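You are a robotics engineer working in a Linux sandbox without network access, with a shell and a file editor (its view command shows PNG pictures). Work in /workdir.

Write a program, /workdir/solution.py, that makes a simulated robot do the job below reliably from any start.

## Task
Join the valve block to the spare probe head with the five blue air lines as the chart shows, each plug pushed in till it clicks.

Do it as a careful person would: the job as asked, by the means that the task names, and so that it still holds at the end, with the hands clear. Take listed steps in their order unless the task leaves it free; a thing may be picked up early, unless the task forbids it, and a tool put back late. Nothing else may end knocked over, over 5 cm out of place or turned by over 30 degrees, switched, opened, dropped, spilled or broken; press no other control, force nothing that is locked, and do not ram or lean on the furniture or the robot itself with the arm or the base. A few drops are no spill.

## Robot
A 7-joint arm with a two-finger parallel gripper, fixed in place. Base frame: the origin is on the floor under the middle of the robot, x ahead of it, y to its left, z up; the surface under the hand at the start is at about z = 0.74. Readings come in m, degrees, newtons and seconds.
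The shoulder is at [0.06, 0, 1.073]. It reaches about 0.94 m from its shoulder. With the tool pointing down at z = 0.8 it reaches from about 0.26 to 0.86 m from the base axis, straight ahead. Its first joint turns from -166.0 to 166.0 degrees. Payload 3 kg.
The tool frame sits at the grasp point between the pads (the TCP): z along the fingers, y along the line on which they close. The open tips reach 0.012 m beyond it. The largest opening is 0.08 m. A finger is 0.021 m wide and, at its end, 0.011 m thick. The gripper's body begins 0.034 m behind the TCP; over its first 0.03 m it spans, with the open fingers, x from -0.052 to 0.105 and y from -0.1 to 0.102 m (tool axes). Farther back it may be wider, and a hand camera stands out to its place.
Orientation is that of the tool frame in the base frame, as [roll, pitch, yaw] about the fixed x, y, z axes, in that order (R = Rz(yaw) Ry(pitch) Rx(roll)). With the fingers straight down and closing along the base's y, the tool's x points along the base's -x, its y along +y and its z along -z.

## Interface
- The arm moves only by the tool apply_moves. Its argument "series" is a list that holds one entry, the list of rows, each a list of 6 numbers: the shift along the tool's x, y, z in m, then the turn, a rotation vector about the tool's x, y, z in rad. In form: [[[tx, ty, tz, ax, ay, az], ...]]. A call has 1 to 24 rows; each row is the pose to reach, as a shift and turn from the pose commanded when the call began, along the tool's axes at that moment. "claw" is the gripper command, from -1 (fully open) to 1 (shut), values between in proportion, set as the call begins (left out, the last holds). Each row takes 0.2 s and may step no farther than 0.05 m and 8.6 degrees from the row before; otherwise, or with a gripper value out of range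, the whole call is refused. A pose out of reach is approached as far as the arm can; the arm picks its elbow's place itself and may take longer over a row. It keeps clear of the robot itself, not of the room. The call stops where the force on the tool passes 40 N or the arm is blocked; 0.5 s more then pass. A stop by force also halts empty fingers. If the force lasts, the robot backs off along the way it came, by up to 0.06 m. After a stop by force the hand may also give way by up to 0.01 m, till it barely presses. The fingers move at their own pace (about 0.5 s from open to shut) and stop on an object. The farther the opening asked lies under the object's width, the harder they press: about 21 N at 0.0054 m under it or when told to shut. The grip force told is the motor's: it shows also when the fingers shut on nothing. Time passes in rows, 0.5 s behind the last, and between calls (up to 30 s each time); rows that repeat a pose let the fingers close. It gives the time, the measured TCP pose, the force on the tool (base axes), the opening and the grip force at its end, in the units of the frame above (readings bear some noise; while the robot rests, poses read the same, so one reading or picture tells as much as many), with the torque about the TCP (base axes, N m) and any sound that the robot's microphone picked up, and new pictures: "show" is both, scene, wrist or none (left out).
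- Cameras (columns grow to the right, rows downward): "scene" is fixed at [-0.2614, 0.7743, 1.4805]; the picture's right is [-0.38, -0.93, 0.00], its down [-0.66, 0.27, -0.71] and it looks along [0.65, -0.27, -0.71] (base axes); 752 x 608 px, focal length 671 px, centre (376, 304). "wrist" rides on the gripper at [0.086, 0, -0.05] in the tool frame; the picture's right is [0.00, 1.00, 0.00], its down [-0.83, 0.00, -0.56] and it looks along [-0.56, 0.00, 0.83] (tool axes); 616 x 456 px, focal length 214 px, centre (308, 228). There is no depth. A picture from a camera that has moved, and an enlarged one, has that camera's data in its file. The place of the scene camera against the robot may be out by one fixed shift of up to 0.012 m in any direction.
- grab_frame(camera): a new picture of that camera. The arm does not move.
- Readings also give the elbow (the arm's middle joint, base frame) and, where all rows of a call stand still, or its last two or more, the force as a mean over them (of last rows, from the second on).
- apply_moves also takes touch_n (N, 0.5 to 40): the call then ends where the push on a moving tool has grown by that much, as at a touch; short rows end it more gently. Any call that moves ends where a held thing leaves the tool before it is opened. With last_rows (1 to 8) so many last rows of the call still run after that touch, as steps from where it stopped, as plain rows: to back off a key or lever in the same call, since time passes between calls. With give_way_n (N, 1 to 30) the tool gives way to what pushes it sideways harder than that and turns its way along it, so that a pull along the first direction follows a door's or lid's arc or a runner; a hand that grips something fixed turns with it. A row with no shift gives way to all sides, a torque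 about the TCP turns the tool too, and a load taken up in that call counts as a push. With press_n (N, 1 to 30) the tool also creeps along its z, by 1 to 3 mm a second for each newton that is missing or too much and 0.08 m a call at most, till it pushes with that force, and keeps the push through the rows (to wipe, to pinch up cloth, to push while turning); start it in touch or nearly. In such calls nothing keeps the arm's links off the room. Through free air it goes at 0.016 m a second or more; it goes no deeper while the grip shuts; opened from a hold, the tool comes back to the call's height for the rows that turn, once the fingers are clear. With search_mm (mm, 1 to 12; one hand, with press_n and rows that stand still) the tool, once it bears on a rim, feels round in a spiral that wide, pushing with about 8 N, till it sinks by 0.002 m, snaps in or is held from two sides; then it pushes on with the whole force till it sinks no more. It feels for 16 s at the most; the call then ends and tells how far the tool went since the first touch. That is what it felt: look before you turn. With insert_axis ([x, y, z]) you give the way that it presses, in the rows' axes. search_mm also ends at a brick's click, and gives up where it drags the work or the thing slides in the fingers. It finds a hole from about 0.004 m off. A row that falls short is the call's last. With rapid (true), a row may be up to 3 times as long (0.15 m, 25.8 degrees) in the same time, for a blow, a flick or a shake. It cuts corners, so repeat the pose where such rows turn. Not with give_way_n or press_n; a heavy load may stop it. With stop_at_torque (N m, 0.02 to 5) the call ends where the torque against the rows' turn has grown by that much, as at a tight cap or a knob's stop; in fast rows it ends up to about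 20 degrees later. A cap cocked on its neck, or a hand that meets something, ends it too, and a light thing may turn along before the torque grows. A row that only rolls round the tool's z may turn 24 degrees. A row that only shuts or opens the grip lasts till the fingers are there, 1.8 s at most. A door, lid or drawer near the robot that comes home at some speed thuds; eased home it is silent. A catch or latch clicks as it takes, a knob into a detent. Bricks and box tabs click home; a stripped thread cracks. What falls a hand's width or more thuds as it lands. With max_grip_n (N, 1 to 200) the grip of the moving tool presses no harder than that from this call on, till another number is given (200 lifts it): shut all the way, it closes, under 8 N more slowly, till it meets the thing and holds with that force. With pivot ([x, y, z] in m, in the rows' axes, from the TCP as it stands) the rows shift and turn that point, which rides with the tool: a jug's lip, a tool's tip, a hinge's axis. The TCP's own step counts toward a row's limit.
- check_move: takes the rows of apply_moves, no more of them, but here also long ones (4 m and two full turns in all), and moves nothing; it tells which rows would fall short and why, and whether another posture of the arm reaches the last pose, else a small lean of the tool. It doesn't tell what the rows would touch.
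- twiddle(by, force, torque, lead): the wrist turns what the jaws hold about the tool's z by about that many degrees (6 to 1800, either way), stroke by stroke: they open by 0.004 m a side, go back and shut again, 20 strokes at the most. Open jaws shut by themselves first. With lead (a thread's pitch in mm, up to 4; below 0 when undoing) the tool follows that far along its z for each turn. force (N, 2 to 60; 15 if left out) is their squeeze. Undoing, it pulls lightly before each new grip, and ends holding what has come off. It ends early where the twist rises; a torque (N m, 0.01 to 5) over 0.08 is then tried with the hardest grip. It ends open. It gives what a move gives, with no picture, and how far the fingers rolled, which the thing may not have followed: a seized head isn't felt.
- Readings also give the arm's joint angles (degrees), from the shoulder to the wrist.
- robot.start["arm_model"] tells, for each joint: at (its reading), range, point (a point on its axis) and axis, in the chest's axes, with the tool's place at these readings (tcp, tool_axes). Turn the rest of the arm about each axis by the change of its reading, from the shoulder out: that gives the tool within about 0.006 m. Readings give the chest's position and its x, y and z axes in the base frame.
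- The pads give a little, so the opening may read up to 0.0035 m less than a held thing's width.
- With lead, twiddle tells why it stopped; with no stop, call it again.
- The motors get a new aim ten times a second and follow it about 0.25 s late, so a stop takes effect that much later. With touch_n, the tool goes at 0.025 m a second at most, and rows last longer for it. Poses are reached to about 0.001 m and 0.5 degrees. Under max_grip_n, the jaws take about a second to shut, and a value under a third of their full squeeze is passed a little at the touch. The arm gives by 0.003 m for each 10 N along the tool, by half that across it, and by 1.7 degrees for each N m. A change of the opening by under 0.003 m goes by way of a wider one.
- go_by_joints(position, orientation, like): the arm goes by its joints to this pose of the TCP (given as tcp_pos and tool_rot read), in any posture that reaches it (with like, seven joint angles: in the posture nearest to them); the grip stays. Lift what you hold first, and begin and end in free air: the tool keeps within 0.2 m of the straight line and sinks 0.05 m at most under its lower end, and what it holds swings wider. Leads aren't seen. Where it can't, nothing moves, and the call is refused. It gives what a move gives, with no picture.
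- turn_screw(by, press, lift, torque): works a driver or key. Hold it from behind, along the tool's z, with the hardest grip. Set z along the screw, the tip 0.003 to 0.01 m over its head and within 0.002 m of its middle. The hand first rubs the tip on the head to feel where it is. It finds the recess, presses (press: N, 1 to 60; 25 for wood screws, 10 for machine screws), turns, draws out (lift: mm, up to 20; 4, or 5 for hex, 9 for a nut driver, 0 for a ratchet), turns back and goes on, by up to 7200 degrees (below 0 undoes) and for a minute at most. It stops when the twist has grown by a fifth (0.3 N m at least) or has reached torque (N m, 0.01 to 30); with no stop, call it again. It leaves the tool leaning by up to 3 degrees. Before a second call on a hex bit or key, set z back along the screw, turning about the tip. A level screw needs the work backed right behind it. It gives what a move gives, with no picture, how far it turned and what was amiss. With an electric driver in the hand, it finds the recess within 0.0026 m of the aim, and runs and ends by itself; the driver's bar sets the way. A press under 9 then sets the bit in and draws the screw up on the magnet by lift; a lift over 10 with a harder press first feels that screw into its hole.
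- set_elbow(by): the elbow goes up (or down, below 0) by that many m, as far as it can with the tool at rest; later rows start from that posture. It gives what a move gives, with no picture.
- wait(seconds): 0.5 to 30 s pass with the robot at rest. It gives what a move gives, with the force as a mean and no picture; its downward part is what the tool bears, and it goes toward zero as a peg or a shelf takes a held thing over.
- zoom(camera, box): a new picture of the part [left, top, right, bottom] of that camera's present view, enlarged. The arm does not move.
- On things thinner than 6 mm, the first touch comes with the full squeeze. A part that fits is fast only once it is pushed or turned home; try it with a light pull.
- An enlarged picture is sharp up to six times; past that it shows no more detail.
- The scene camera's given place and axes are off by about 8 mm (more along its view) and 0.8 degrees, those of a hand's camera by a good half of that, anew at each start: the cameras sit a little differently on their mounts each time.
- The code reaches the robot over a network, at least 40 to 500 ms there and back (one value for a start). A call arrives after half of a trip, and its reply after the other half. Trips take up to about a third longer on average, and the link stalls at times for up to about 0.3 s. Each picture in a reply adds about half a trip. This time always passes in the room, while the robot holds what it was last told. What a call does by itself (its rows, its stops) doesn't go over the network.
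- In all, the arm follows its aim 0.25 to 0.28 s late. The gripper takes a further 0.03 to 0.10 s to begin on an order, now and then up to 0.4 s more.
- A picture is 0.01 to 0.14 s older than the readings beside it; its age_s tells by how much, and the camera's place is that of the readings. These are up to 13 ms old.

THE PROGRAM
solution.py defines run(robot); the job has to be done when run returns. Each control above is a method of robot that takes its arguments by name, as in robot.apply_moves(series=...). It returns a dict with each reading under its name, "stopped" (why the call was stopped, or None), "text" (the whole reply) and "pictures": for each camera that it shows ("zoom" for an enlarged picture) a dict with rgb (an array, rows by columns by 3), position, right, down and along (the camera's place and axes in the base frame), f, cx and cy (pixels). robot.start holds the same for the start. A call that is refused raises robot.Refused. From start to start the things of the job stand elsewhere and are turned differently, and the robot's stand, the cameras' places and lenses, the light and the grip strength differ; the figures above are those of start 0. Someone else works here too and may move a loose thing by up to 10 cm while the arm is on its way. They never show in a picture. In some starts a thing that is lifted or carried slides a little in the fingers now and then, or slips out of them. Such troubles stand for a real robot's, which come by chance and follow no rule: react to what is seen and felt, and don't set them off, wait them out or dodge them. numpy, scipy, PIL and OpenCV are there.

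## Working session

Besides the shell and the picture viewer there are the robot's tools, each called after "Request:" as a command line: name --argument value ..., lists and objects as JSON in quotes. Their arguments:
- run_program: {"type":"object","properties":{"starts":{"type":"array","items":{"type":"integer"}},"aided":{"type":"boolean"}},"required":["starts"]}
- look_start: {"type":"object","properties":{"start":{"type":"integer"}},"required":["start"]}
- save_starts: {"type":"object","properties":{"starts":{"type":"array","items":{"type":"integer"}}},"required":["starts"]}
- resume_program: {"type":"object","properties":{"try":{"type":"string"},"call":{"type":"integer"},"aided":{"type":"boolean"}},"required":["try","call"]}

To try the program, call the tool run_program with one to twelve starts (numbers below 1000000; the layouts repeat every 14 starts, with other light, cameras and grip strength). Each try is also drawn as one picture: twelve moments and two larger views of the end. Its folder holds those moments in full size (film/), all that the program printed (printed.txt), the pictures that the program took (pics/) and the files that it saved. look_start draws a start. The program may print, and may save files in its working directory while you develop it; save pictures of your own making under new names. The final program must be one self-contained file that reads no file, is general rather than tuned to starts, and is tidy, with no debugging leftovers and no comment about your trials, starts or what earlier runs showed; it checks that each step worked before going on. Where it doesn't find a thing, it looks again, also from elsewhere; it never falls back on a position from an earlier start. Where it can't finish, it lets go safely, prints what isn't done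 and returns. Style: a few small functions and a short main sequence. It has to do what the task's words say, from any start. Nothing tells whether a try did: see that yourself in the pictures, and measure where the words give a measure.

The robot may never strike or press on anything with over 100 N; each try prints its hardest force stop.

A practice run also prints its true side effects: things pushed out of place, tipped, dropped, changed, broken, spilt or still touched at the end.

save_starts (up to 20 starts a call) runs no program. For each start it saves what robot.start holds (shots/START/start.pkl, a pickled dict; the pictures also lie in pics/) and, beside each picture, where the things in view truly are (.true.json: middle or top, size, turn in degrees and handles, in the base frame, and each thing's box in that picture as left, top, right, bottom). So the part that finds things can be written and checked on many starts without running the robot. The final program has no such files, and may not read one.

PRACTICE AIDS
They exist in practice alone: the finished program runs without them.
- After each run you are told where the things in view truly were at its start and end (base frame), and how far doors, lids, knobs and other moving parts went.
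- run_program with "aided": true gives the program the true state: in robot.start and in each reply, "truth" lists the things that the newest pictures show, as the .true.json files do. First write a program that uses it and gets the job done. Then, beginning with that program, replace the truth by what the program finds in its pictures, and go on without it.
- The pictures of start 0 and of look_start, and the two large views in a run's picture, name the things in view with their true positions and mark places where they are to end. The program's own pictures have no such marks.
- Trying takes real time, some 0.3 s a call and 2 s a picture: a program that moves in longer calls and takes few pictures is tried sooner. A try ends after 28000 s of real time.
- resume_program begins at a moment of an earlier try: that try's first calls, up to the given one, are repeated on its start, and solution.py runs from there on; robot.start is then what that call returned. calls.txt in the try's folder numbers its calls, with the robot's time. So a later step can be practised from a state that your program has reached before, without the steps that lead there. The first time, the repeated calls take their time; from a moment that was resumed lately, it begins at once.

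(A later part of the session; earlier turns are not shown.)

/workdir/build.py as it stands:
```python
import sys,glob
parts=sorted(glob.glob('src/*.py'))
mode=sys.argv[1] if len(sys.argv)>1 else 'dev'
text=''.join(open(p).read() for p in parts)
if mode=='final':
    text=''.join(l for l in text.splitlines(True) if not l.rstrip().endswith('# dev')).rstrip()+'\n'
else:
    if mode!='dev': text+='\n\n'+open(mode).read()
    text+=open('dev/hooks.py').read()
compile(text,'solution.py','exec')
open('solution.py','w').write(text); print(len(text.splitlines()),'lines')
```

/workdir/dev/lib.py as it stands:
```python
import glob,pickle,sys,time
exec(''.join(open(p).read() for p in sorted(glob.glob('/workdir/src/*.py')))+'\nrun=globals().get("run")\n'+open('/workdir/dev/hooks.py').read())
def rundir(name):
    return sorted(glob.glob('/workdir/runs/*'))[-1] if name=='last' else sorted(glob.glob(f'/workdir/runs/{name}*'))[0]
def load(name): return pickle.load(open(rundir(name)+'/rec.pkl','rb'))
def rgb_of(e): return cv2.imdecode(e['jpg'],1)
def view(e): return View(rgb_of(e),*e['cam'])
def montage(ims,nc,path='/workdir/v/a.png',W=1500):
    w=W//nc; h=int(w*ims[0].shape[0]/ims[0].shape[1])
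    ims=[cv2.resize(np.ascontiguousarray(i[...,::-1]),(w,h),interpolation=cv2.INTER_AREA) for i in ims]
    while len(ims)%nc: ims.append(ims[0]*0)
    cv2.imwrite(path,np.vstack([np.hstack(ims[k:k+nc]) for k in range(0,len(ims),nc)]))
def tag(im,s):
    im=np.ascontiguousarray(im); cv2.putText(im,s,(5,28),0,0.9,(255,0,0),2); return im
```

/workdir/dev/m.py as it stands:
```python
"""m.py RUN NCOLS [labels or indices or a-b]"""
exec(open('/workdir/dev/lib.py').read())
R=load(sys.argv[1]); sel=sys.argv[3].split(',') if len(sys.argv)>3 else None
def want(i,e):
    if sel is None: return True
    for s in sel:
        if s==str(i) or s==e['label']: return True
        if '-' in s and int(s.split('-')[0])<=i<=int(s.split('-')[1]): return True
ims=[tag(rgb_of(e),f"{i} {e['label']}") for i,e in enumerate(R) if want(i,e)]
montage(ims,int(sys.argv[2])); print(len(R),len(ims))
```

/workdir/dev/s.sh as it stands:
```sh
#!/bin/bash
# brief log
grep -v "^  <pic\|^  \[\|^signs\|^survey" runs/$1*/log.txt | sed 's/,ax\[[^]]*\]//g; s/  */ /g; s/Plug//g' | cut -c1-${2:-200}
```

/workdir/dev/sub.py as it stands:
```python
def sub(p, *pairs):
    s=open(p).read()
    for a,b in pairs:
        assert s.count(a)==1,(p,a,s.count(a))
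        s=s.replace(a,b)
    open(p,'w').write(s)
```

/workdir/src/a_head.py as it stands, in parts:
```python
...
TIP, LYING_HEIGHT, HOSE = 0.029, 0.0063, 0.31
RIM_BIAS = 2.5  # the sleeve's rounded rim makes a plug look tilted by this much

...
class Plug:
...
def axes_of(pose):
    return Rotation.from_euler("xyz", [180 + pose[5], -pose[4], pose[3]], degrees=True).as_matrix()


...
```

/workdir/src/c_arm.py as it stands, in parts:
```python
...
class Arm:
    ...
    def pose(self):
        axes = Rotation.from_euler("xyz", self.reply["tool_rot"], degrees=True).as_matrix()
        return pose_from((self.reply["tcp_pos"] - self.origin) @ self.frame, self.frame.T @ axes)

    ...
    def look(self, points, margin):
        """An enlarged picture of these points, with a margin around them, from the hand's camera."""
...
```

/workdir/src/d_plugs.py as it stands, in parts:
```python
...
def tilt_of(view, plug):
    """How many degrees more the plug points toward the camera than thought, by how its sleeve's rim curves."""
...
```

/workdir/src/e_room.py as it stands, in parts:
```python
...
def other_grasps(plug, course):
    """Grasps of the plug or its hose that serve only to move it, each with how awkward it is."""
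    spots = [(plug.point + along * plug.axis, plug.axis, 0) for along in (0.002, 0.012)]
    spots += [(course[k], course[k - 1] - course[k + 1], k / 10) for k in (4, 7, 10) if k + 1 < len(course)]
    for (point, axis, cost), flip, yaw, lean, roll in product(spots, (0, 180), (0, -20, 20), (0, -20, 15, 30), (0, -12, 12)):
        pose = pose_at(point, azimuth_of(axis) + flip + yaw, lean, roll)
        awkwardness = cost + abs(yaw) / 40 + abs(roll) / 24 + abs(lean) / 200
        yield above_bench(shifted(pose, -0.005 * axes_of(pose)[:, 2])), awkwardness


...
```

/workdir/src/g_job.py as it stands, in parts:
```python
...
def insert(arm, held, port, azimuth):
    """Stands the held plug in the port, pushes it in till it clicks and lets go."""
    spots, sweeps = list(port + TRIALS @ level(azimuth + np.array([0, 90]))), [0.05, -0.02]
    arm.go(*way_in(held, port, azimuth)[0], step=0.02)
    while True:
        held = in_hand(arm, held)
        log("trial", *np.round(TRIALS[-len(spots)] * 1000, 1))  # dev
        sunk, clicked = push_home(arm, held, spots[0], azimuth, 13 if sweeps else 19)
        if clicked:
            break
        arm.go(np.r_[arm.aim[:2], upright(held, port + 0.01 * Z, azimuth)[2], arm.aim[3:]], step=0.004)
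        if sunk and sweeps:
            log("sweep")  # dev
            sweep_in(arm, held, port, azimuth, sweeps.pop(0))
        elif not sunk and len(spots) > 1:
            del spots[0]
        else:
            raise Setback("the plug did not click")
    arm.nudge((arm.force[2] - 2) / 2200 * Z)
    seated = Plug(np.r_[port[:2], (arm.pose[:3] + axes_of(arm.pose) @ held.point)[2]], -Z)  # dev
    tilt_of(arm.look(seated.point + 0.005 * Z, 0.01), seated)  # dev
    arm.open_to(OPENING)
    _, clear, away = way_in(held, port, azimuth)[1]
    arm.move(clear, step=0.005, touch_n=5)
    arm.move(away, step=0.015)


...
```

```bash
cd /workdir && sh dev/s.sh 036_start83 170 | sed -n 3,32p; echo; sh dev/s.sh 036_start73 170 | sed -n 3,24p
```

```text
choose ([ -12. -261. 6.3],az-100,s0.86) direct 12.3528
close ([ -9. -261. 6.3],az-90,s1.00) ([ -10. -260. 6.3],az-90,s0.99) ([ -10.1 -261.1 9.3],az-90,s1.00) ([ -10.6 -261.4 7.4],az-91,s0.83) ([ -10.6 -261.4 7.3],az-91,s0.83)
lay ([ 90.1 -167.9 6.3],az-125,s1.00) 0.0016
held (along 1.9 up -9.9 y 0.0 pitch 0.1 s 1.00) slide 1.6278 0.41120675
tilt -2.7 0.8
trial 0.0 0.0
push 0.5 -0.5 -10.8 10.0 True
tilt 0.4 0.82
choose ([ 104. -190. 6.3],az-130,s0.93) [ 0.096 -0.2011 0.0206 -130. -20. -12. ] 4.9
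SETBACK a move fell short (out of reach)
choose ([ 103. -189. 6.3],az-130,s0.96) [ 0.0953 -0.1998 0.0202 50. 15. 12. ] 3.3647
close ([ 102. -187. 6.3],az-140,s0.86) ([ 101. -189. 6.3],az-130,s0.98) ([ 101.8 -187.6 7.3],az-130,s1.00) ([ 103.3 -186.7 9.4],az-134,s0.74) ([ 102.9 -187.2 9.3],az-133,
SETBACK the fingers closed on nothing
choose ([ 96. -178. 6.3],az-140,s1.00) [ 0.0948 -0.1777 0.0202 -140. 15. 12. ] 4.4808
close ([ 96. -177. 6.3],az-140,s1.00) ([ 97. -174. 6.3],az-140,s0.98) ([ 92.5 -176.8 13.9],az-140,s1.00) ([ 93.7 -176.9 11.5],az-137,s0.83) ([ 93.7 -176.9 11.6],az-137,s0
put ([ 65.8 -171.4 6.3],az-133,s1.00) [0. 0. 0.06]
choose ([ 67. -171. 6.3],az-130,s0.98) [ 0.059 -0.1821 0.0206 -130. -20. -12. ] 4.3931
close ([ 70. -168. 6.3],az-130,s1.00) ([ 70. -159. 6.3],az-140,s0.56) ([ 61.7 -172.4 15.6],az-140,s1.00) ([ 60.3 -172.4 15. ],az-136,s0.51) ([ 68.4 -159. 8.2],az-138,s0.1
SETBACK the fingers closed on nothing
choose ([ 64. -166. 6.3],az-140,s0.98) [ 0.0536 -0.1761 0.021 40. 30. 12. ] 2.7029
close ([ 62. -165. 6.3],az-150,s1.00) ([ 65. -165. 6.3],az-140,s0.91) ([ 62.5 -166.6 -1.2],az-140,s1.00) ([ 63.5 -164.3 9.3],az-145,s0.69) ([ 63.2 -164.5 9.6],az-146,s0.8
put ([ 36.7 -182.6 6.3],az-141,s1.00) [0. 0. 0.06]
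choose ([ 41. -185. 6.3],az-150,s1.00) [ 0.03 -0.1925 0.0202 30. 15. 12. ] 4.6156
close ([ 42. -184. 6.3],az-150,s1.00) ([ 42. -186. 6.3],az-140,s1.00) ([ 41.1 -186. 3.1],az-140,s1.00) ([ 42.2 -185.6 6.8],az-144,s0.76) ([ 42.2 -185.6 6.8],az-144,s0.78)
put ([ 9.2 -178. 6.3],az-149,s1.00) [0. 0. 0.06]
put ([ 155.6 -139.1 6.3],az4,s1.00) [-0.25 0. 0.35]
choose ([-132. -192. 6.3],az180,s0.86) direct 10.1077
close ([-132. -193. 6.3],az180,s1.00) ([-131. -192. 6.3],az180,s1.00) ([-132. -192.2 8.7],az180,s1.00) ([-131.1 -193.2 7.4],az-178,s0.68) ([-130.8 -193.2 6.6],az-177,s0.6
lay ([ 116.7 -196.9 6.3],az-117,s1.00) 0.0112
held (along 2.7 up -10.5 y -0.0 pitch -0.0 s 1.00) slide 0.7424 0.40619257

choose ([ 191. -149. 6.3],az-10,s0.99) direct 17.8402
close ([ 190. -148. 6.3],az-10,s1.00) ([ 190. -148. 6.3],az-10,s1.00) ([ 190. -148. 6.3],az-10,s1.00) ([ 188.9 -148.6 6.4],az-11,s0.89) ([ 188.8 -148.6 6.4],az-11,s0.89)
lay ([ 89.3 -191.9 6.3],az-125,s1.00) 0.0011
held (along 1.4 up -11.0 y -0.0 pitch 0.1 s 1.00) slide 1.0229 0.47994345
tilt -1.5 0.87
trial 0.0 0.0
push 0.7 -0.2 -10.0 8.8 True
tilt 4.3 0.51
choose ([ 95. -206. 6.3],az-120,s0.85) [ 0.0905 -0.2158 0.0202 -120. 15. -12. ] 4.3948
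close ([ 96. -203. 6.3],az-120,s1.00) ([ 95. -201. 6.3],az-120,s0.79) ([ 93.6 -204.1 11.6],az-120,s1.00) ([ 93.1 -203.2 9.7],az-123,s0.85) ([ 93.1 -203.2 9.6],az-123,s0.8
SETBACK the fingers closed on nothing
choose ([ 68. -192. 6.3],az-160,s1.00) [ 0.0548 -0.1979 0.021 20. 30. 12. ] 4.3225
close ([ 67. -192. 6.3],az-160,s1.00) ([ 68. -190. 6.3],az-160,s1.00) ([ 68.1 -190.5 9.9],az-160,s1.00) ([ 68.6 -190.4 10.7],az-161,s0.82) ([ 68.6 -190.4 10.7],az-161,s0.
put ([ 34.8 -188.3 6.3],az-141,s1.00) [0. 0. 0.06]
choose ([ 41. -190. 6.3],az-140,s0.98) [ 0.0315 -0.1993 0.0202 40. 15. 12. ] 4.4111
close ([ 40. -190. 6.3],az-140,s1.00) ([ 40. -188. 6.3],az-140,s0.93) ([ 40.6 -188.2 9.1],az-140,s1.00) ([ 40.6 -188. 10.1],az-143,s0.82) ([ 40.6 -188. 10.1],az-143,s0.79
put ([ 116.1 -190.9 6.3],az-117,s1.00) [0. 0. 0.06]
choose ([ 118. -191. 6.3],az-120,s0.96) direct 5.9156
close ([ 117. -191. 6.3],az-120,s1.00) ([ 117. -192. 6.3],az-120,s1.00) ([ 117.2 -191.4 5.4],az-120,s1.00) ([ 116.8 -190.7 7. ],az-121,s0.85) ([ 116.8 -190.7 6.9],az-121,
regrip 0.0119
held (along 3.9 up -10.1 y 0.0 pitch -0.0 s 1.00) slide -0.1043 0.13881435
tilt 0.9 1.0
```

```bash
cd /workdir && cp -r src old/src_ctx7 && python - <<'E'
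exec(open('dev/sub.py').read())
sub('src/e_room.py',("abs(roll) / 24","abs(roll) / 6"))
sub('src/a_head.py',("RIM_BIAS = 2.5","RIM_BIAS = 2.0"))
sub('src/g_job.py',("""    seated = Plug(np.r_[port[:2], (arm.pose[:3] + axes_of(arm.pose) @ held.point)[2]], -Z)  # dev
    tilt_of(arm.look(seated.point + 0.005 * Z, 0.01), seated)  # dev
""",""))
E
python build.py; ls runs | grep -E "start(2|16|30|44|58)$"
```

```text
1250 lines
007_start2
010_start2
013_start2
015_start16
016_start2
017_start16
018_start16
019_start16
020_start16
021_start16
022_start16
023_start16
025_start30
027_start58
028_start58
030_start58
031_start58
034_start44
```

Request:
look_start --start 72

```text
time: 0.0
tcp_pos: [-0.0644, 0.4932, 1.0991]
tool_rot: [180.0, 0.0, -180.0]
wrist_force: [-0.7, -0.6, -0.4]
moment: [-0.01, -0.02, 0.0]
finger_gap: 0.08
finger_force: 0.1
joint angles: [42.6, -15.2, 57.5, 123.1, 14.0, 65.9, 93.4]
elbow: [-0.0153, 0.0228, 1.3877]
chest position: [0.0001, 0.0, 1.073]
chest axes: [[1.0, 0.0, 0.0], [0.0, 1.0, 0.0], [0.0, 0.0, 1.0]]
pictures: runs/037_start72/pics/000_scene.png, runs/037_start72/pics/000_wrist.png
```

View /workdir/runs/037_start72/pics/000_scene.png

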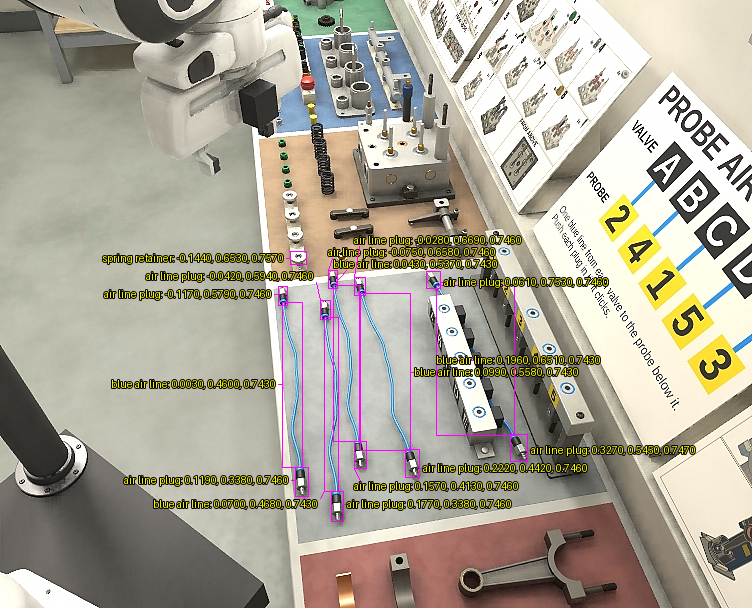

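Request:
run_program --starts '[72,86]'

```text
start 72: the program ran to its end; ended at 836 s after 555 calls; force stops 2, the hardest at 40 N; side effects: none; picture: runs/038_start72/film.png
truly, at the start (base frame, m): blue air line middle [0.003, 0.46, 0.743]; air line plug middle [-0.117, 0.579, 0.746], turned 132.0 degrees; air line plug middle [0.119, 0.338, 0.746], turned 127.0 degrees; blue air line middle [0.07, 0.468, 0.743]; air line plug middle [-0.042, 0.594, 0.746], turned 129.0 degrees; air line plug middle [0.177, 0.338, 0.746], turned 123.0 degrees; blue air line middle [0.043, 0.537, 0.743]; air line plug middle [-0.075, 0.658, 0.746], turned 132.0 degrees; air line plug middle [0.157, 0.413, 0.746], turned 126.0 degrees; blue air line middle [0.099, 0.558, 0.743]; air line plug middle [-0.028, 0.669, 0.746], turned 136.0 degrees; air line plug middle [0.222, 0.442, 0.746], turned 130.0 degrees; blue air line middle [0.196, 0.651, 0.743]; air line plug middle [0.061, 0.753, 0.746], turned 31.0 degrees; air line plug middle [0.327, 0.545, 0.747], turned -77.0 degrees; spring retainer middle [-0.144, 0.653, 0.757], turned -45.0 degrees
truly, at the end (base frame, m): blue air line middle [0.202, 0.675, 0.869]; air line plug middle [0.17, 0.771, 0.862], turned 95.0 degrees; air line plug middle [0.193, 0.613, 0.785], turned -168.0 degrees; blue air line middle [0.318, 0.567, 0.851]; air line plug middle [0.227, 0.579, 0.787], turned 11.0 degrees; air line plug middle [0.351, 0.589, 0.862], turned -95.0 degrees; blue air line middle [0.28, 0.595, 0.86]; air line plug middle [0.261, 0.68, 0.862], turned 136.0 degrees; air line plug middle [0.261, 0.545, 0.785], turned -179.0 degrees; blue air line middle [0.25, 0.638, 0.863]; air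 line plug middle [0.159, 0.647, 0.787], turned 20.0 degrees; air line plug middle [0.306, 0.635, 0.862], turned -90.0 degrees; blue air line middle [0.196, 0.652, 0.743]; air line plug middle [0.068, 0.762, 0.748], turned -130.0 degrees; air line plug middle [0.327, 0.545, 0.746], turned -170.0 degrees; spring retainer middle [-0.144, 0.653, 0.757], turned -45.0 degrees
Line E-3: the line is caught.
Line A-2: the line is caught.
Line A-2: the fingers closed on nothing.
Line A-2: the fingers closed on nothing.
Line A-2: no plug lies where it can be taken.
Line A-2: no plug lies where it can be taken.
Line A-2: no plug lies where it can be taken.
Line A-2: no plug lies where it can be taken.
Line A-2: no plug lies where it can be taken.
Line A-2: no plug lies where it can be taken.
Line A-2: no plug lies where it can be taken.
Line A-2: no plug lies where it can be taken.
Line A-2: no plug lies where it can be taken.
Line A-2: no plug lies where it can be taken.
Line A-2: no plug lies where it can be taken.
Line A-2: no plug lies where it can be taken.
Line A-2: no plug lies where it can be taken.
Not done: A-2.
real time 1200

start 86: the program ran to its end; ended at 947 s after 576 calls; force stops 0; side effects: none; picture: runs/038_start86/film.png
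truly, at the start (base frame, m): blue air line middle [0.003, 0.46, 0.743]; air line plug middle [-0.117, 0.579, 0.746], turned 132.0 degrees; air line plug middle [0.119, 0.338, 0.746], turned 127.0 degrees; blue air line middle [0.07, 0.468, 0.743]; air line plug middle [-0.042, 0.594, 0.746], turned 129.0 degrees; air line plug middle [0.177, 0.338, 0.746], turned 123.0 degrees; blue air line middle [0.043, 0.537, 0.743]; air line plug middle [-0.075, 0.658, 0.746], turned 132.0 degrees; air line plug middle [0.157, 0.413, 0.746], turned 126.0 degrees; blue air line middle [0.099, 0.558, 0.743]; air line plug middle [-0.028, 0.669, 0.746], turned 136.0 degrees; air line plug middle [0.222, 0.442, 0.746], turned 130.0 degrees; blue air line middle [0.196, 0.651, 0.743]; air line plug middle [0.061, 0.753, 0.746], turned 31.0 degrees; air line plug middle [0.327, 0.545, 0.747], turned -77.0 degrees; bearing shell middle [0.252, 0.257, 0.75], turned -45.0 degrees
truly, at the end (base frame, m): blue air line middle [0.205, 0.678, 0.872]; air line plug middle [0.17, 0.77, 0.862], turned 90.0 degrees; air line plug middle [0.193, 0.613, 0.787], turned -166.0 degrees; blue air line middle [0.295, 0.626, 0.875]; air line plug middle [0.227, 0.579, 0.786], turned 15.0 degrees; air line plug middle [0.351, 0.589, 0.861], turned -88.0 degrees; blue air line middle [0.298, 0.633, 0.867]; air line plug middle [0.261, 0.68, 0.862], turned 78.0 degrees; air line plug middle [0.261, 0.545, 0.785], turned -175.0 degrees; blue air line middle [0.256, 0.639, 0.861]; air line plug middle [0.16, 0.647, 0.787], turned 16.0 degrees; air line plug middle [0.306, 0.634, 0.861], turned -80.0 degrees; blue air line middle [0.198, 0.653, 0.743]; air line plug middle [0.082, 0.773, 0.747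], turned -137.0 degrees; air line plug middle [0.322, 0.54, 0.747], turned 43.0 degrees; spring retainer middle [-0.144, 0.653, 0.757], turned -45.0 degrees
Line E-3: the line is caught.
Line A-2: the line is caught.
Line A-2: the line is caught.
Line A-2: the line has slipped out of the fingers.
Line A-2: no plug lies where it can be taken.
Line A-2: no plug lies where it can be taken.
Line A-2: no plug lies where it can be taken.
Line A-2: no plug lies where it can be taken.
Line A-2: no plug lies where it can be taken.
Line A-2: no plug lies where it can be taken.
Line A-2: no plug lies where it can be taken.
Line A-2: no plug lies where it can be taken.
Line A-2: no plug lies where it can be taken.
Line A-2: no plug lies where it can be taken.
Line A-2: no plug lies where it can be taken.
Line A-2: no plug lies where it can be taken.
Line A-2: no plug lies where it can be taken.
Not done: A-2.
real time 1291
```

```bash
cd /workdir && for f in dev/e5.py dev/e6.py dev/e7.py dev/e8.py dev/e9.py dev/e10.py dev/e11.py; do echo "#### $f"; head -c 1500 $f; done; for r in 017 018 019 020 021 022; do echo == $r; ls runs/${r}_start16 | tr '\n' ' '; done
```

```text
#### dev/e5.py
def run(robot):
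    arm = Arm(robot)
    ports = find_bench(arm)
    arm.move(REST)
    for az, tilt, tgt, d in ((0, 62, [0.09, 0.028, 0.005], 0.17), (20, 40, [0.07, 0.028, 0.005], 0.2), (-20, 70, [0.09, 0.028, 0.005], 0.2)):
        pose = viewpoint(np.array(tgt), d, az, tilt)
        print(np.round(pose, 3), hand_room(pose, FIXTURE + SURROUNDINGS), arm.reaches(pose))
        if hand_room(pose, FIXTURE + SURROUNDINGS) > 0.005:
            arm.move(np.r_[pose[:2], 0.25, pose[3:]], pose)
            arm.look(np.array(tgt), 0.03)
            arm.rise(0.25)
    arm.move(REST)
    c = arm.view_of(arm.robot.start['pictures']['scene'], np.zeros(6))
    px = c.project(np.array([0.07, 0.03, 0.01]))
    r = robot.zoom(camera='scene', box=[int(v) for v in np.r_[px - [50, 40], px + [50, 40]]])
    record(arm, arm.view_of(r['pictures']['zoom'], np.zeros(6)), r, 'sc')
#### dev/e6.py
def resumed(robot, origin, frame, mount):
    robot.start.setdefault("pictures", {})
    robot.start["pictures"]["wrist"] = robot.grab_frame(camera="wrist")["pictures"]["wrist"]
    robot.start["pictures"]["scene"] = robot.grab_frame(camera="scene")["pictures"]["scene"]
    arm = Arm(robot)
    arm.shift_frame(np.array(origin), np.array(frame))
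    arm.mount = np.array(mount)
    return arm
def scene_at(arm, point, half=75):
    c = arm.view_of(arm.robot.start['pictures']['scene'], np.zeros(6))
    px = c.project(np.array(point))
    r = arm.robot.zoom(camera='scene', box=[int(v) for v in np.r_[px - [half, half * 0.8], px + [half, half * 0.8]]])
    record(arm, arm.view_of(r['pictures']['zoom'], np.zeros(6)), r, 'sc')
def run(robot):
    arm = resumed(robot, [0.19333435, 0.61268584, 0.73960838], [[0.7070204, 0.70719316, 0], [-0.70719316, 0.7070204, 0], [0, 0, 1.]], [-0.0008651, 0.00155398, -0.00041962, -0.00119266, 0.004155, 0.00269108])
    grasp = pose_at([-0.1665, 0.0115, 0.0158], 28, 35, 0)
    arm.move(shifted(arm.aim, 0.03 * Z), step=0.015, claw=claw_for(0.02))
    arm.go(shifted(grasp, 0.09 * Z), step=0.015)
    arm.move(shifted(grasp, 0.021 * Z), step=0.004, touch_n=4)
    arm.creep(shifted(grasp, 0.017 * Z))
    arm.move(shifted(arm.aim, (grasp - arm.pose)[:3] - 0.001 * Z), step=0.0015, touch_n=4)
    arm.open_to(0)
    arm.nudge(0.004 * Z)
    arm.look(np.array([-0.14, 0.03, 0]), 0.06)
    stages = [[-0.166, 0.025, 0.022, 25, 35, 10], [-0.162, 0.038, 0.027, 22, 38, #### dev/e7.py
def resumed(robot, origin, frame, mount):
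    robot.start.setdefault("pictures", {})
    robot.start["pictures"]["wrist"] = robot.grab_frame(camera="wrist")["pictures"]["wrist"]
    robot.start["pictures"]["scene"] = robot.grab_frame(camera="scene")["pictures"]["scene"]
    arm = Arm(robot)
    arm.shift_frame(np.array(origin), np.array(frame))
    arm.mount = np.array(mount)
    return arm
def scene_at(arm, point, half=75):
    c = arm.view_of(arm.robot.start['pictures']['scene'], np.zeros(6))
    px = c.project(np.array(point))
    r = arm.robot.zoom(camera='scene', box=[int(v) for v in np.r_[px - [half, half * 0.8], px + [half, half * 0.8]]])
    record(arm, arm.view_of(r['pictures']['zoom'], np.zeros(6)), r, 'sc')
FRAME = ([0.2996769, 0.6478987, 0.7398904], [[0.707494, 0.7067194, 0.0], [-0.7067194, 0.707494, 0.0], [0.0, 0.0, 1.0]], [-0.0013507, 0.0013023, 0.0061339, 0.0061916, -0.0040502, -0.0007871])
def run(robot):
    arm = resumed(robot, *FRAME)
    arm.aim = shifted(arm.pose, -0.0092 * Z)
    P = PORTS[8] + 0.01 * Z
    scene_at(arm, P + 0.03 * Z, 60); arm.look(P, 0.03); arm.look(P, 0.09)
    arm.nudge(0.007 * Z)
    arm.open_to(OPENING)
    arm.look(P, 0.03)
    arm.move(shifted(arm.aim, 0.035 * level(-105) + 0.018 * Z), step=0.005)
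    scene_at(arm, P + 0.03 * Z, 60); arm.look(P, 0.03)
#### dev/e8.py
def run(robot):
    arm = Arm(robot)
    arm.shift_frame(*find_fixture(arm.view_of(robot.start["pictures"]["scene"], np.zeros(6)), BENCH_HEIGHT))
    def swing(pose, like=True):
        position = arm.origin + arm.frame @ pose[:3]
        orientation = Rotation.from_matrix(arm.frame @ axes_of(pose)).as_euler("xyz", degrees=True)
        kw = dict(like=[float(azimuth_of(position)), 10, 0, 115, 0, 65, 0]) if like else {}
        try:
            arm.note(robot.go_by_joints(position=position.tolist(), orientation=orientation.tolist(), **kw), pose)
            log("swung", like); return True
        except robot.Refused as e:
            log("refused", like, str(e)[:400])
    if swing(REST): return
    def chk(name, *way):
        log(name, robot.check_move(series=arm.series(arm.path(way, 0.1, 70)))["text"][:500].replace("\n", " | "))
    def small():
        for a in range(0, 360, 45):
            t = robot.check_move(series=arm.series([shifted(arm.aim, k * 0.04 * level(float(a)) @ arm.frame) for k in range(1, 7)]))["text"]
            log(a, t[:110])
    small()
    for k in range(2):
        r = robot.set_elbow(by=0.1); arm.note(r, arm.aim); log(r["elbow"])
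        chk("straight", np.r_[REST[:2], arm.aim[2:]])
        if swing(REST): return
    if swing(arm.aim): swing(REST); return
    for d in (0.02, 0.05, 0.1):
        if swing(shifted(arm.aim, d * unit([1, 1, 0]) @ arm.frame)): swing(REST); return
#### dev/e9.py
def run(robot):
    arm = Arm(robot)
    arm.move(pose_at([0.25, 0.5, 1.25], 45, 0))
    arm.move(pose_at([0.25, 0.5, 1.25], 45, -45))
    arm.move(pose_at([0.25, 0.5, 1.25], 45, -60))
    arm.look(np.array([-0.156, 0.172, 1.2]), 0.8)
    arm.move(pose_at([-0.05, 0.62, 1.25], 80, -60))
    arm.look(np.array([-0.156, 0.172, 1.2]), 0.8)
#### dev/e10.py
def run(robot):
    arm = Arm(robot)
    find_bench(arm); print(read_chart(arm))
#### dev/e11.py
_plug_probe = Job.plug_probe
def plug_probe(self, valve, probe):
    arm, port = self.arm, self.ports[probe]
    between = (port + self.ports[valve]) / 2 * X - 0.1 * Y + 0.2 * Z
    if probe in (6, 8) and probe not in DONE:
        DONE.append(probe)
        for name, azimuth, spots in (("high", -105, [(0.05, 0.06), (0, 0.057)]), ("low", -105, [(0.14, 0.012)]),
                                     ("over", -105, [(0.06, 0.08), (-0.022, 0.08), (-0.022, 0.012)]),
                                     ("az75", -75, [(0.05, 0.06), (0, 0.057)]), ("az135", -135, [(0.05, 0.06), (0, 0.057)])):
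            way = [pose_at(between, azimuth, 25)] + [upright(self.held, port + up * Z + out * level(float(azimuth)), azimuth) for out, up in spots + [(0, 0.012)]]
            if not arm.reaches(*way):
                log("variant", name, "unreachable"); continue
            arm.go(*way, step=0.025)
            for h in (0.004, 0.001):
                arm.creep(upright(self.held, port + h * Z, azimuth))
            arm.nudge(-0.003 * Z); arm.nudge(-0.002 * Z)
            arm.look(port + 0.012 * Z, 0.03)
            _REC[-1]["label"] = f"V {name} {probe}"; _REC[-1]["port"] = port
            log("variant", name, probe, arm.force)
            arm.go(way[-1], step=0.005)
            arm.go(*way[::-1][1:], step=0.025)
    _plug_probe(self, valve, probe)
DONE = []
Job.plug_probe = plug_probe
== 017
calls.txt film film.png log.txt pics printed.txt rec.pkl solution.py == 018
calls.txt film film.png log.txt pics printed.txt rec.pkl solution.py == 019
calls.txt film film.png log.txt pics printed.txt rec.pkl solution.py == 020
calls.txt film film.png log.txt pics printed.txt rec.pkl solution.py == 021
calls.txt film film.png log.txt pics printed.txt rec.pkl solution.py == 022
calls.txt film film.png log.txt pics printed.txt rec.pkl solution.py 
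```

```bash
cd /workdir && python dev/m.py 038_start72 3 0-4,9,10; grep -n "limit at\|STOP\|stopped\|40 N\|force" runs/038_start72/log.txt | cut -c1-260 | head
```

```text
169 7
35:  [46 draw] [-183.9    8.6   39.6] [20 15 12] miss 11.3 0.4 F [ 4.2  1.2 -1.7] gap 11.9 q [75, 61, 26, 72, -52, 56, -36] el 1.16 stopped in row 3: touch
37:  [50 set_down] [-186.     6.    21.9] [20 15 12] miss 1.7 0.2 F [2.8 0.8 1.2] gap 11.9 q [76, 63, 25, 72, -53, 55, -36] el 1.15 stopped in row 7: touch
447:  [639 draw] [-192.6    6.8   46.2] [10 15 12] miss 6.1 0.3 F [ 2.3  0.5 -1.8] gap 12.1 q [87, 60, 10, 68, -34, 57, -35] el 1.16 stopped in row 4: touch
472:  [674 pick_up] [-199.    11.    26.4] [20 15 12] miss 6.4 0.3 F [-0.2 -1.7  5.2] gap 0.1 q [86, 62, 10, 69, -36, 51, -42] el 1.15 stopped in row 2: the force on the tool passed its limit at 40 N (the readings are from after the stop)
494:  [704 pick_up] [-199.8   13.2   26.2] [20 15 12] miss 4.5 0.2 F [ 0.1 -0.9  4.2] gap 0.3 q [86, 63, 11, 68, -37, 51, -42] el 1.14 stopped in row 2: the force on the tool passed its limit at 40 N (the readings are from after the stop)
```

View /workdir/v/a.png

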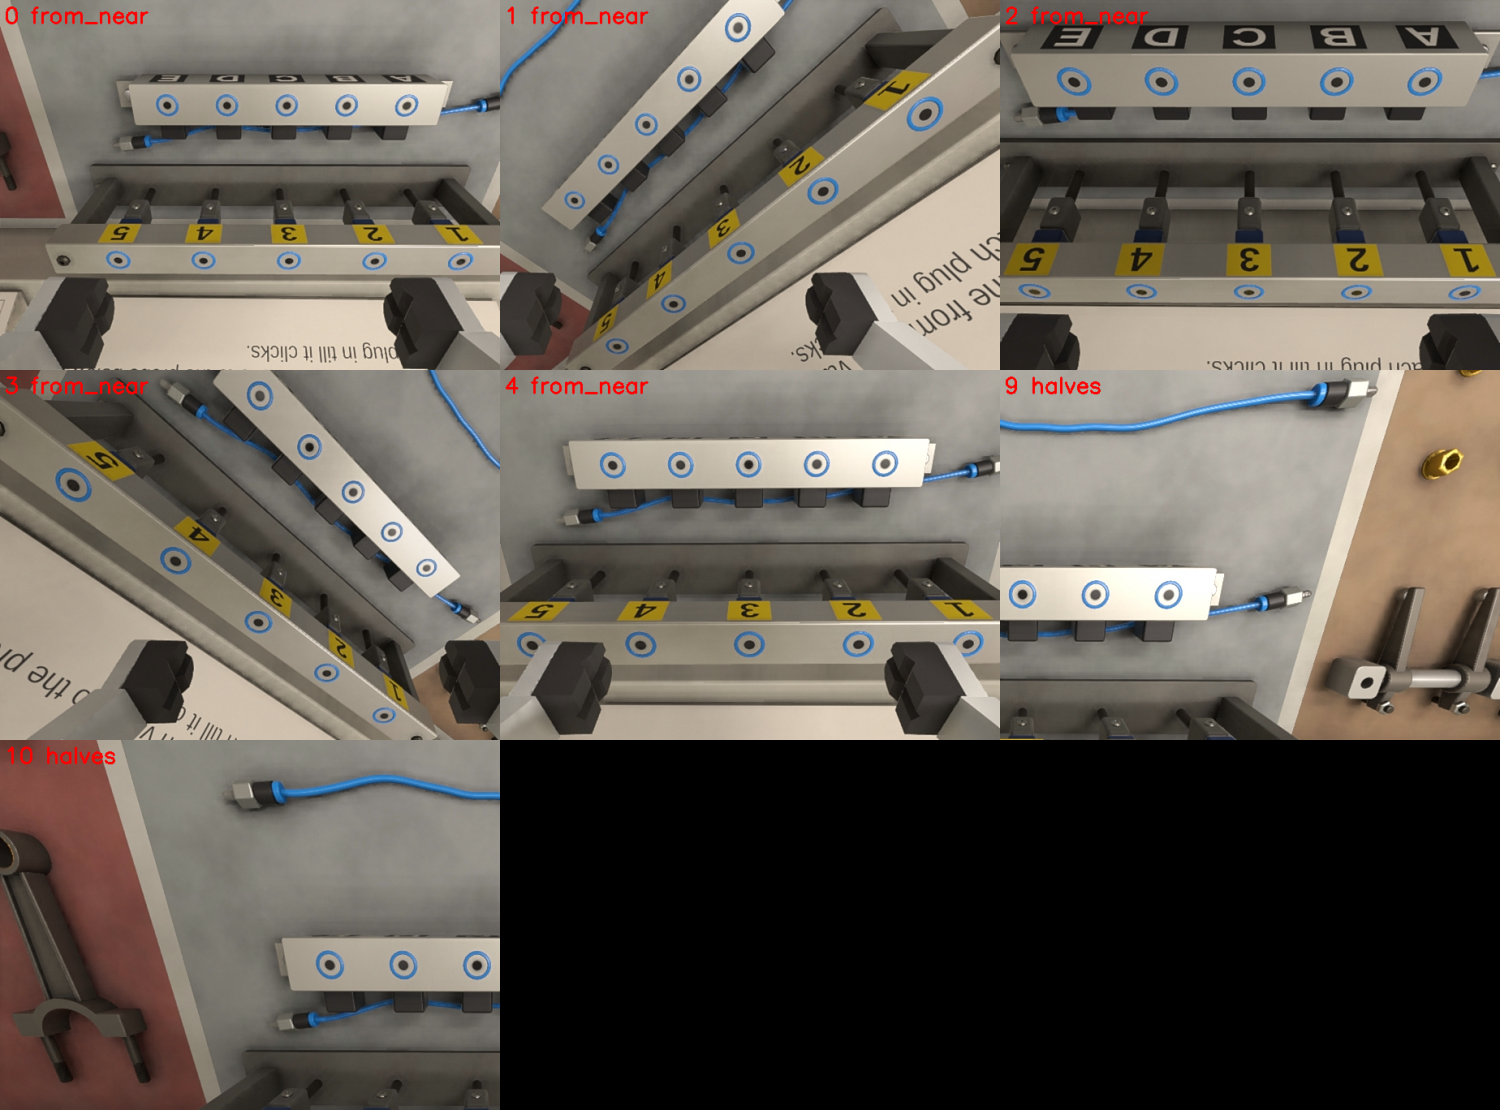

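```bash
cd /workdir && tail -c +1380 dev/e6.py; for r in 018 019 020 021 022; do echo "== $r"; sed -n '/^def resumed/,/^import pickle/p' runs/${r}_start16/solution.py | sed -n '/^def run/,/^import pickle/p' | grep -v "resumed\|^import\|^$" | cut -c1-260; done | head -90
```

```text
.look(np.array([-0.14, 0.03, 0]), 0.06)
    stages = [[-0.166, 0.025, 0.022, 25, 35, 10], [-0.162, 0.038, 0.027, 22, 38, 20], [-0.158, 0.047, 0.032, 20, 42, 24]]
    for s in stages:
        log(hand_room(np.array(s), FIXTURE))
        arm.move(np.array(s), step=0.003, touch_n=15)
    for k in range(16):
        arm.nudge(0.002 * level(170))
        if np.linalg.norm(arm.force) > 30 or arm.gap < 0.001: break
        if k % 5 == 0: arm.look(np.array([-0.12, 0.03, 0]), 0.06)
    arm.look(np.array([-0.12, 0.03, 0]), 0.06)
== 018
def run(robot):
    arm.nudge(0.004 * Z)
    stages = [[-0.188, 0.02, 0.024, 25, 15, 18], [-0.186, 0.035, 0.026, 22, 22, 20], [-0.188, 0.048, 0.028, 20, 22, 20],
              [-0.18, 0.052, 0.042, 45, 38, 20], [-0.17, 0.052, 0.048, 75, 45, 0], [-0.16, 0.052, 0.046, 90, 45, 0]]
    for s in stages:
        arm.move(np.array(s), step=0.003)
        arm.look(np.array([-0.1, 0.03, 0]), 0.07)
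        if np.linalg.norm(arm.force) > 20 or arm.gap < 0.008: break
    scene_at(arm, [-0.03, 0.03, 0], 90)
== 019
def run(robot):
    grasp = pose_at([-0.183, 0.0085, 0.0135], 24, 0, 4)
    arm.go(shifted(grasp, 0.05 * Z), step=0.015, claw=claw_for(0.024))
    arm.go(shifted(grasp, 0.021 * Z), step=0.015)
    arm.creep(shifted(grasp, 0.017 * Z))
    arm.move(shifted(arm.aim, (grasp - arm.pose)[:3] - 0.001 * Z), step=0.0015, touch_n=4)
    arm.open_to(0)
    arm.nudge(0.006 * Z)
    arm.look(np.array([-0.14, 0.03, 0]), 0.06)
    stages = [[-0.18, 0.02, 0.024, 25, 15, 18], [-0.177, 0.035, 0.026, 22, 22, 20], [-0.175, 0.046, 0.028, 20, 26, 20]]
    for s in stages:
        arm.move(np.array(s), step=0.003)
    for k in range(12):
        arm.nudge(0.002 * level(175))
        if np.linalg.norm(arm.force) > 18 or arm.gap < 0.008: break
        if k % 4 == 0: arm.look(np.array([-0.12, 0.03, 0]), 0.07)
    arm.look(np.array([-0.12, 0.03, 0]), 0.07)
    scene_at(arm, [-0.03, 0.03, 0], 90)
== 020
def run(robot):
    def report():
        arm.nudge(0 * Z)
        a = axes_of(arm.pose); F = arm.force @ a; M = (np.array(arm.reply["moment"]) @ arm.frame) @ a
        r0 = np.cross(F, M) / (F @ F)
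        log("F", F, "M", M, "r0", r0, "dir", unit(F), "corner", (np.array([-0.178, 0.081, 0.112]) - arm.pose[:3]) @ a)
    for pose in (pose_at([-0.183, 0.0085, 0.09], 24, 0, 4), pose_at([-0.183, 0.0085, 0.09], 5, 0, 0)):
        arm.go(pose, step=0.01)
        arm.move(shifted(pose, -0.05 * Z), step=0.002, touch_n=12)
        report()
        scene_at(arm, [-0.17, 0.05, 0.11], 60)
        arm.rise(0.1)
== 021
def run(robot):
    grasp = pose_at([-0.185, 0.008, 0.0145], 22, 20, 0)
    arm.go(shifted(grasp, 0.07 * Z), step=0.015, claw=claw_for(0.024))
    arm.move(shifted(grasp, 0.021 * Z), step=0.004, touch_n=4)
    arm.creep(shifted(grasp, 0.017 * Z))
    arm.move(shifted(arm.aim, (grasp - arm.pose)[:3] - 0.001 * Z), step=0.0015, touch_n=4)
    arm.open_to(0)
    arm.nudge(0.006 * Z)
    arm.look(np.array([-0.14, 0.03, 0]), 0.06)
    stages = [[-0.181, 0.02, 0.024, 22, 26, 10], [-0.177, 0.035, 0.026, 22, 32, 20], [-0.175, 0.046, 0.028, 20, 35, 20]]
    for s in stages:
        log(hand_room(np.array(s), FIXTURE))
        arm.move(np.array(s), step=0.003, touch_n=15)
    for k in range(12):
        arm.nudge(0.002 * level(175))
        if np.linalg.norm(arm.force) > 18 or arm.gap < 0.008: break
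        if k % 4 == 0: arm.look(np.array([-0.12, 0.03, 0]), 0.07)
    arm.look(np.array([-0.12, 0.03, 0]), 0.07)
    scene_at(arm, [-0.03, 0.03, 0], 90)
== 022
def run(robot):
    for k in range(2):
        log(robot.wait(seconds=20)["wrist_force"])
    arm.look(np.array([-0.12, 0.03, 0]), 0.05)
    stages = [[-0.165, 0.045, 0.035, 30, 40, 20], [-0.155, 0.045, 0.05, 60, 45, 10], [-0.14, 0.05, 0.058, 90, 45, 0], [-0.12, 0.052, 0.055, 90, 45, 0]]
    for s in stages:
        log(hand_room(np.array(s), FIXTURE))
        arm.move(np.array(s), step=0.003, touch_n=15)
    arm.look(np.array([-0.1, 0.03, 0]), 0.05)
```

```bash
cd /workdir && for r in 018 021 022; do echo "== $r"; grep "^  \[" runs/${r}_start16/log.txt | sed 's/ q \[.*el [0-9.]*//; s/  */ /g' | cut -c1-140 | tail -22; done; python dev/m.py 017_start16 3 5-12
```

```text
== 018
 [49 run] [-193.9 5.1 22.4] [30 0 12] miss 1.2 0.1 F [ 2. -0.1 -0.3] gap 11.7
 [51 run] [-189. 19.3 22.9] [25 15 18] miss 1.7 0.2 F [ 0.4 0.4 -0.4] gap 11.7
 [54 run] [-186. 34.5 24.5] [22 22 20] miss 1.6 0.3 F [ 1.9 -1.2 -0.3] gap 11.7
 [56 run] [-188.6 46.8 27.8] [20 22 20] miss 1.4 0.5 F [-0.1 -0.4 0.5] gap 0.0 stopped in row 6: the held thing left the tool
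== 021
 [41 run] [-186.4 8.4 84.4] [22 20 0] miss 1.5 0.1 F [ 0.1 0.2 -0.2] gap 23.9
 [45 run] [-185.9 8.2 35.9] [22 20 0] miss 1.0 0.1 F [-0.7 -0.4 -0.7] gap 23.9
 [46 creep] [-186.1 7.5 31.6] [22 20 0] miss 2.0 0.1 F [-0.2 0.3 0.1] gap 23.9
 [50 run] [-184.7 8.2 15.1] [22 20 0] miss 2.5 0.1 F [ 0.1 -0.4 1.4] gap 23.9
 [51 run] [-184.7 8.2 15.1] [22 20 0] miss 2.2 0.1 F [ 1.3 -0.7 3. ] gap 13.4
 [53 run] [-184. 8.1 19.2] [22 20 0] miss 0.6 0.1 F [ 1.2 0.2 -0.2] gap 13.4
 [55 run] [-181.5 21. 24.5] [22 26 10] miss 1.2 0.1 F [-0.1 -1.1 -0.3] gap 13.4
 [57 run] [-177.5 35. 26. ] [22 32 19] miss 0.5 0.6 F [ 1.4 -2. -1.3] gap 13.4
 [58 run] [-174.5 44.9 28. ] [20 35 20] miss 1.2 0.3 F [ 3.3 -2.6 -2.6] gap 13.4
 [60 run] [-175.5 45. 27.3] [20 35 20] miss 2.0 0.4 F [ 5. -3.4 -2.1] gap 13.4
 [61 run] [-176.9 45.1 26. ] [20 35 20] miss 3.1 0.4 F [ 6.6 -4.3 -2.3] gap 13.5
 [63 run] [-177.9 45.3 25.5] [20 35 20] miss 4.2 0.5 F [ 7.8 -4.7 -3.1] gap 13.5
 [64 run] [-178.9 45.6 25.4] [20 35 19] miss 5.0 0.6 F [10.3 -5.8 -3.4] gap 13.2
 [65 run] [-180.8 45.4 23.9] [20 35 19] miss 6.1 0.7 F [13.6 -7.2 -3.6] gap 13.6
 [67 run] [-181.3 45.9 23.3] [20 35 19] miss 7.5 0.8 F [15.8 -8.7 -4.3] gap 13.6
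== 022
 [111 run] [-169.5 45.1 37.2] [30 40 20] miss 5.0 0.2 F [ 5.6 -4.5 -3.4] gap 13.2
 [113 run] [-163.1 45.4 56.1] [60 45 11] miss 10.1 0.7 F [-0.3 -0.3 0. ] gap 0.1 stopped in row 8: the held thing left the tool
 [115 run] [-138.8 49.9 58. ] [89 45 0] miss 1.2 0.8 F [-0.9 0.4 -0.5] gap 0.1
 [118 run] [-119.5 52.4 54.9] [89 45 0] miss 0.7 0.8 F [-0.3 -0. -0.1] gap 0.1Traceback (most recent call last):
  File "/workdir/dev/m.py", line 10, in <module>
    montage(ims,int(sys.argv[2])); print(len(R),len(ims))
    ~~~~~~~^^^^^^^^^^^^^^^^^^^^^^
  File "<string>", line 9, in montage
IndexError: list index out of range
```

View /workdir/v/a.png

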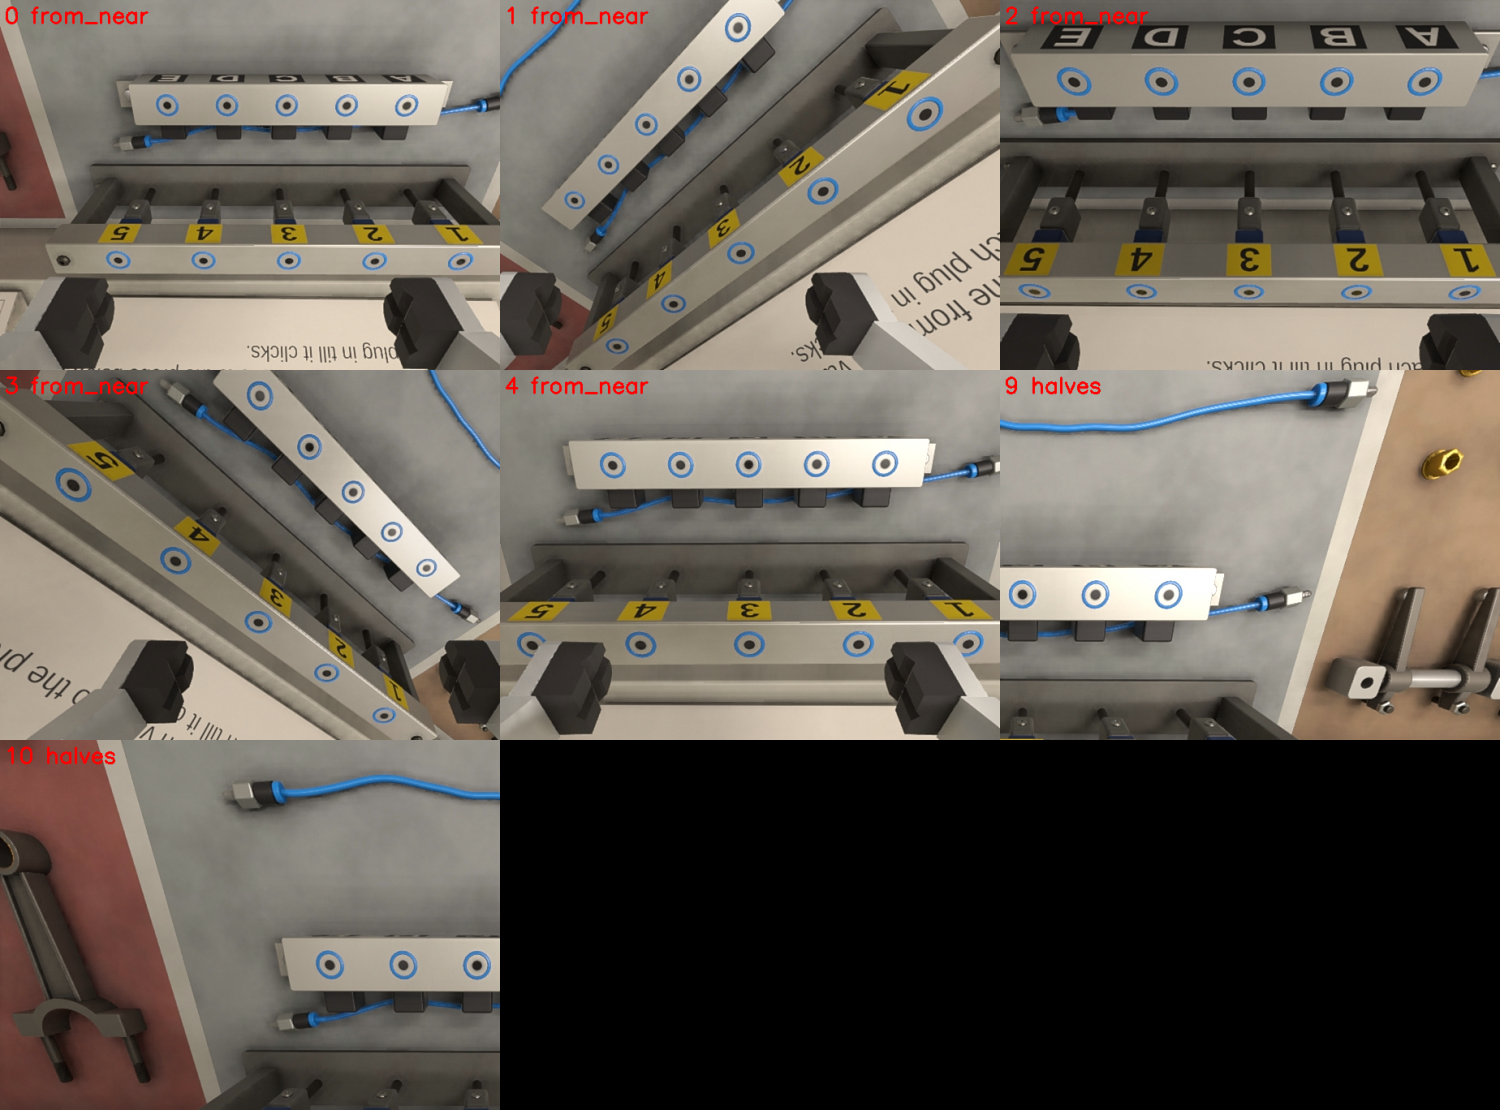

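```bash
cd /workdir && for r in 015_start16 017_start16 021_start16 022_start16 023_start16; do echo -n "$r: "; grep -o "<pic [0-9]* [a-z_]*" runs/$r/log.txt | cut -d' ' -f2,3 | tr '\n' ',' | cut -c1-300; echo; done; grep "^  \[" runs/023_start16/log.txt | sed 's/ q \[.*el [0-9.]*//; s/  */ /g' | cut -c1-140 | tail -16; python dev/m.py 015_start16 2 5-8
```

```text
015_start16: 0 from_near,1 from_near,2 from_near,3 from_near,4 from_near,5 from_there,6 from_there,7 halves,8 halves,9 halves,10 halves,11 close_look,12 close_look,13 halves,14 halves,15 halves,16 halves,17 close_look,18 close_look,19 halves,20 halves,21 halves,22 halves,23 close_look,24 close_look,25 scene,26 h

017_start16: 0 sc,1 sc,2 run,

021_start16: 0 run,1 run,2 run,3 run,4 sc,

022_start16: 0 run,1 run,

023_start16: 0 run,1 run,2 run,

 [41 run] [-195.4 5.7 98.2] [30 0 12] miss 1.8 0.1 F [-0.1 1.2 0.1] gap 20.1
 [43 run] [-167.5 11.5 107.1] [28 35 0] miss 1.7 0.1 F [-0.7 -0.3 -0.7] gap 20.1
 [47 run] [-167.7 11.9 37. ] [28 35 0] miss 1.3 0.2 F [-0.4 0.8 0.3] gap 20.1
 [49 creep] [-167.5 11.8 33.6] [28 35 0] miss 2.4 0.1 F [-0. 0. -0.1] gap 20.1
 [52 run] [-165.8 11. 16.3] [28 35 0] miss 2.6 0.2 F [-2.2 0.9 2.6] gap 20.0
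 [54 run] [-165.2 11.1 16.3] [28 35 0] miss 2.4 0.3 F [ 0.7 -0.4 3.9] gap 2.4
 [55 run] [-165.1 11.4 18.2] [28 35 0] miss 0.8 0.2 F [ 0.5 -0.3 0.2] gap 2.4
 [57 run] [-163.7 25.5 19.8] [25 35 10] miss 3.2 0.5 F [ 8.5 -2.3 -0.4] gap 2.6
 [59 run] [-158.1 36.4 24.1] [22 38 19] miss 5.1 0.8 F [10.1 -5.3 -2.3] gap 2.6
 [60 run] [-155.5 41.9 27.7] [20 42 23] miss 7.1 1.3 F [ 10.4 -15.8 -4.9] gap 2.6
 [62 run] [-155.8 42.6 27.8] [20 42 22] miss 7.6 1.8 F [ 13.3 -15.7 -3.5] gap 2.6
 [64 run] [-156.3 42.8 27.3] [20 42 22] miss 8.8 1.9 F [ 14.1 -14.1 -3.4] gap 2.6
 [65 run] [-156.8 43.5 26.4] [20 42 22] miss 10.1 2.2 F [ 16.8 -15.7 -2.4] gap 2.6
 [66 run] [-157.4 43.9 25.6] [20 43 22] miss 11.6 2.3 F [ 21.9 -17.1 -3.6] gap 2.6
 [68 run] [-158.2 44.7 25. ] [20 43 22] miss 12.6 2.5 F [ 25.2 -19.1 -5.1] gap 2.4
102 4
```

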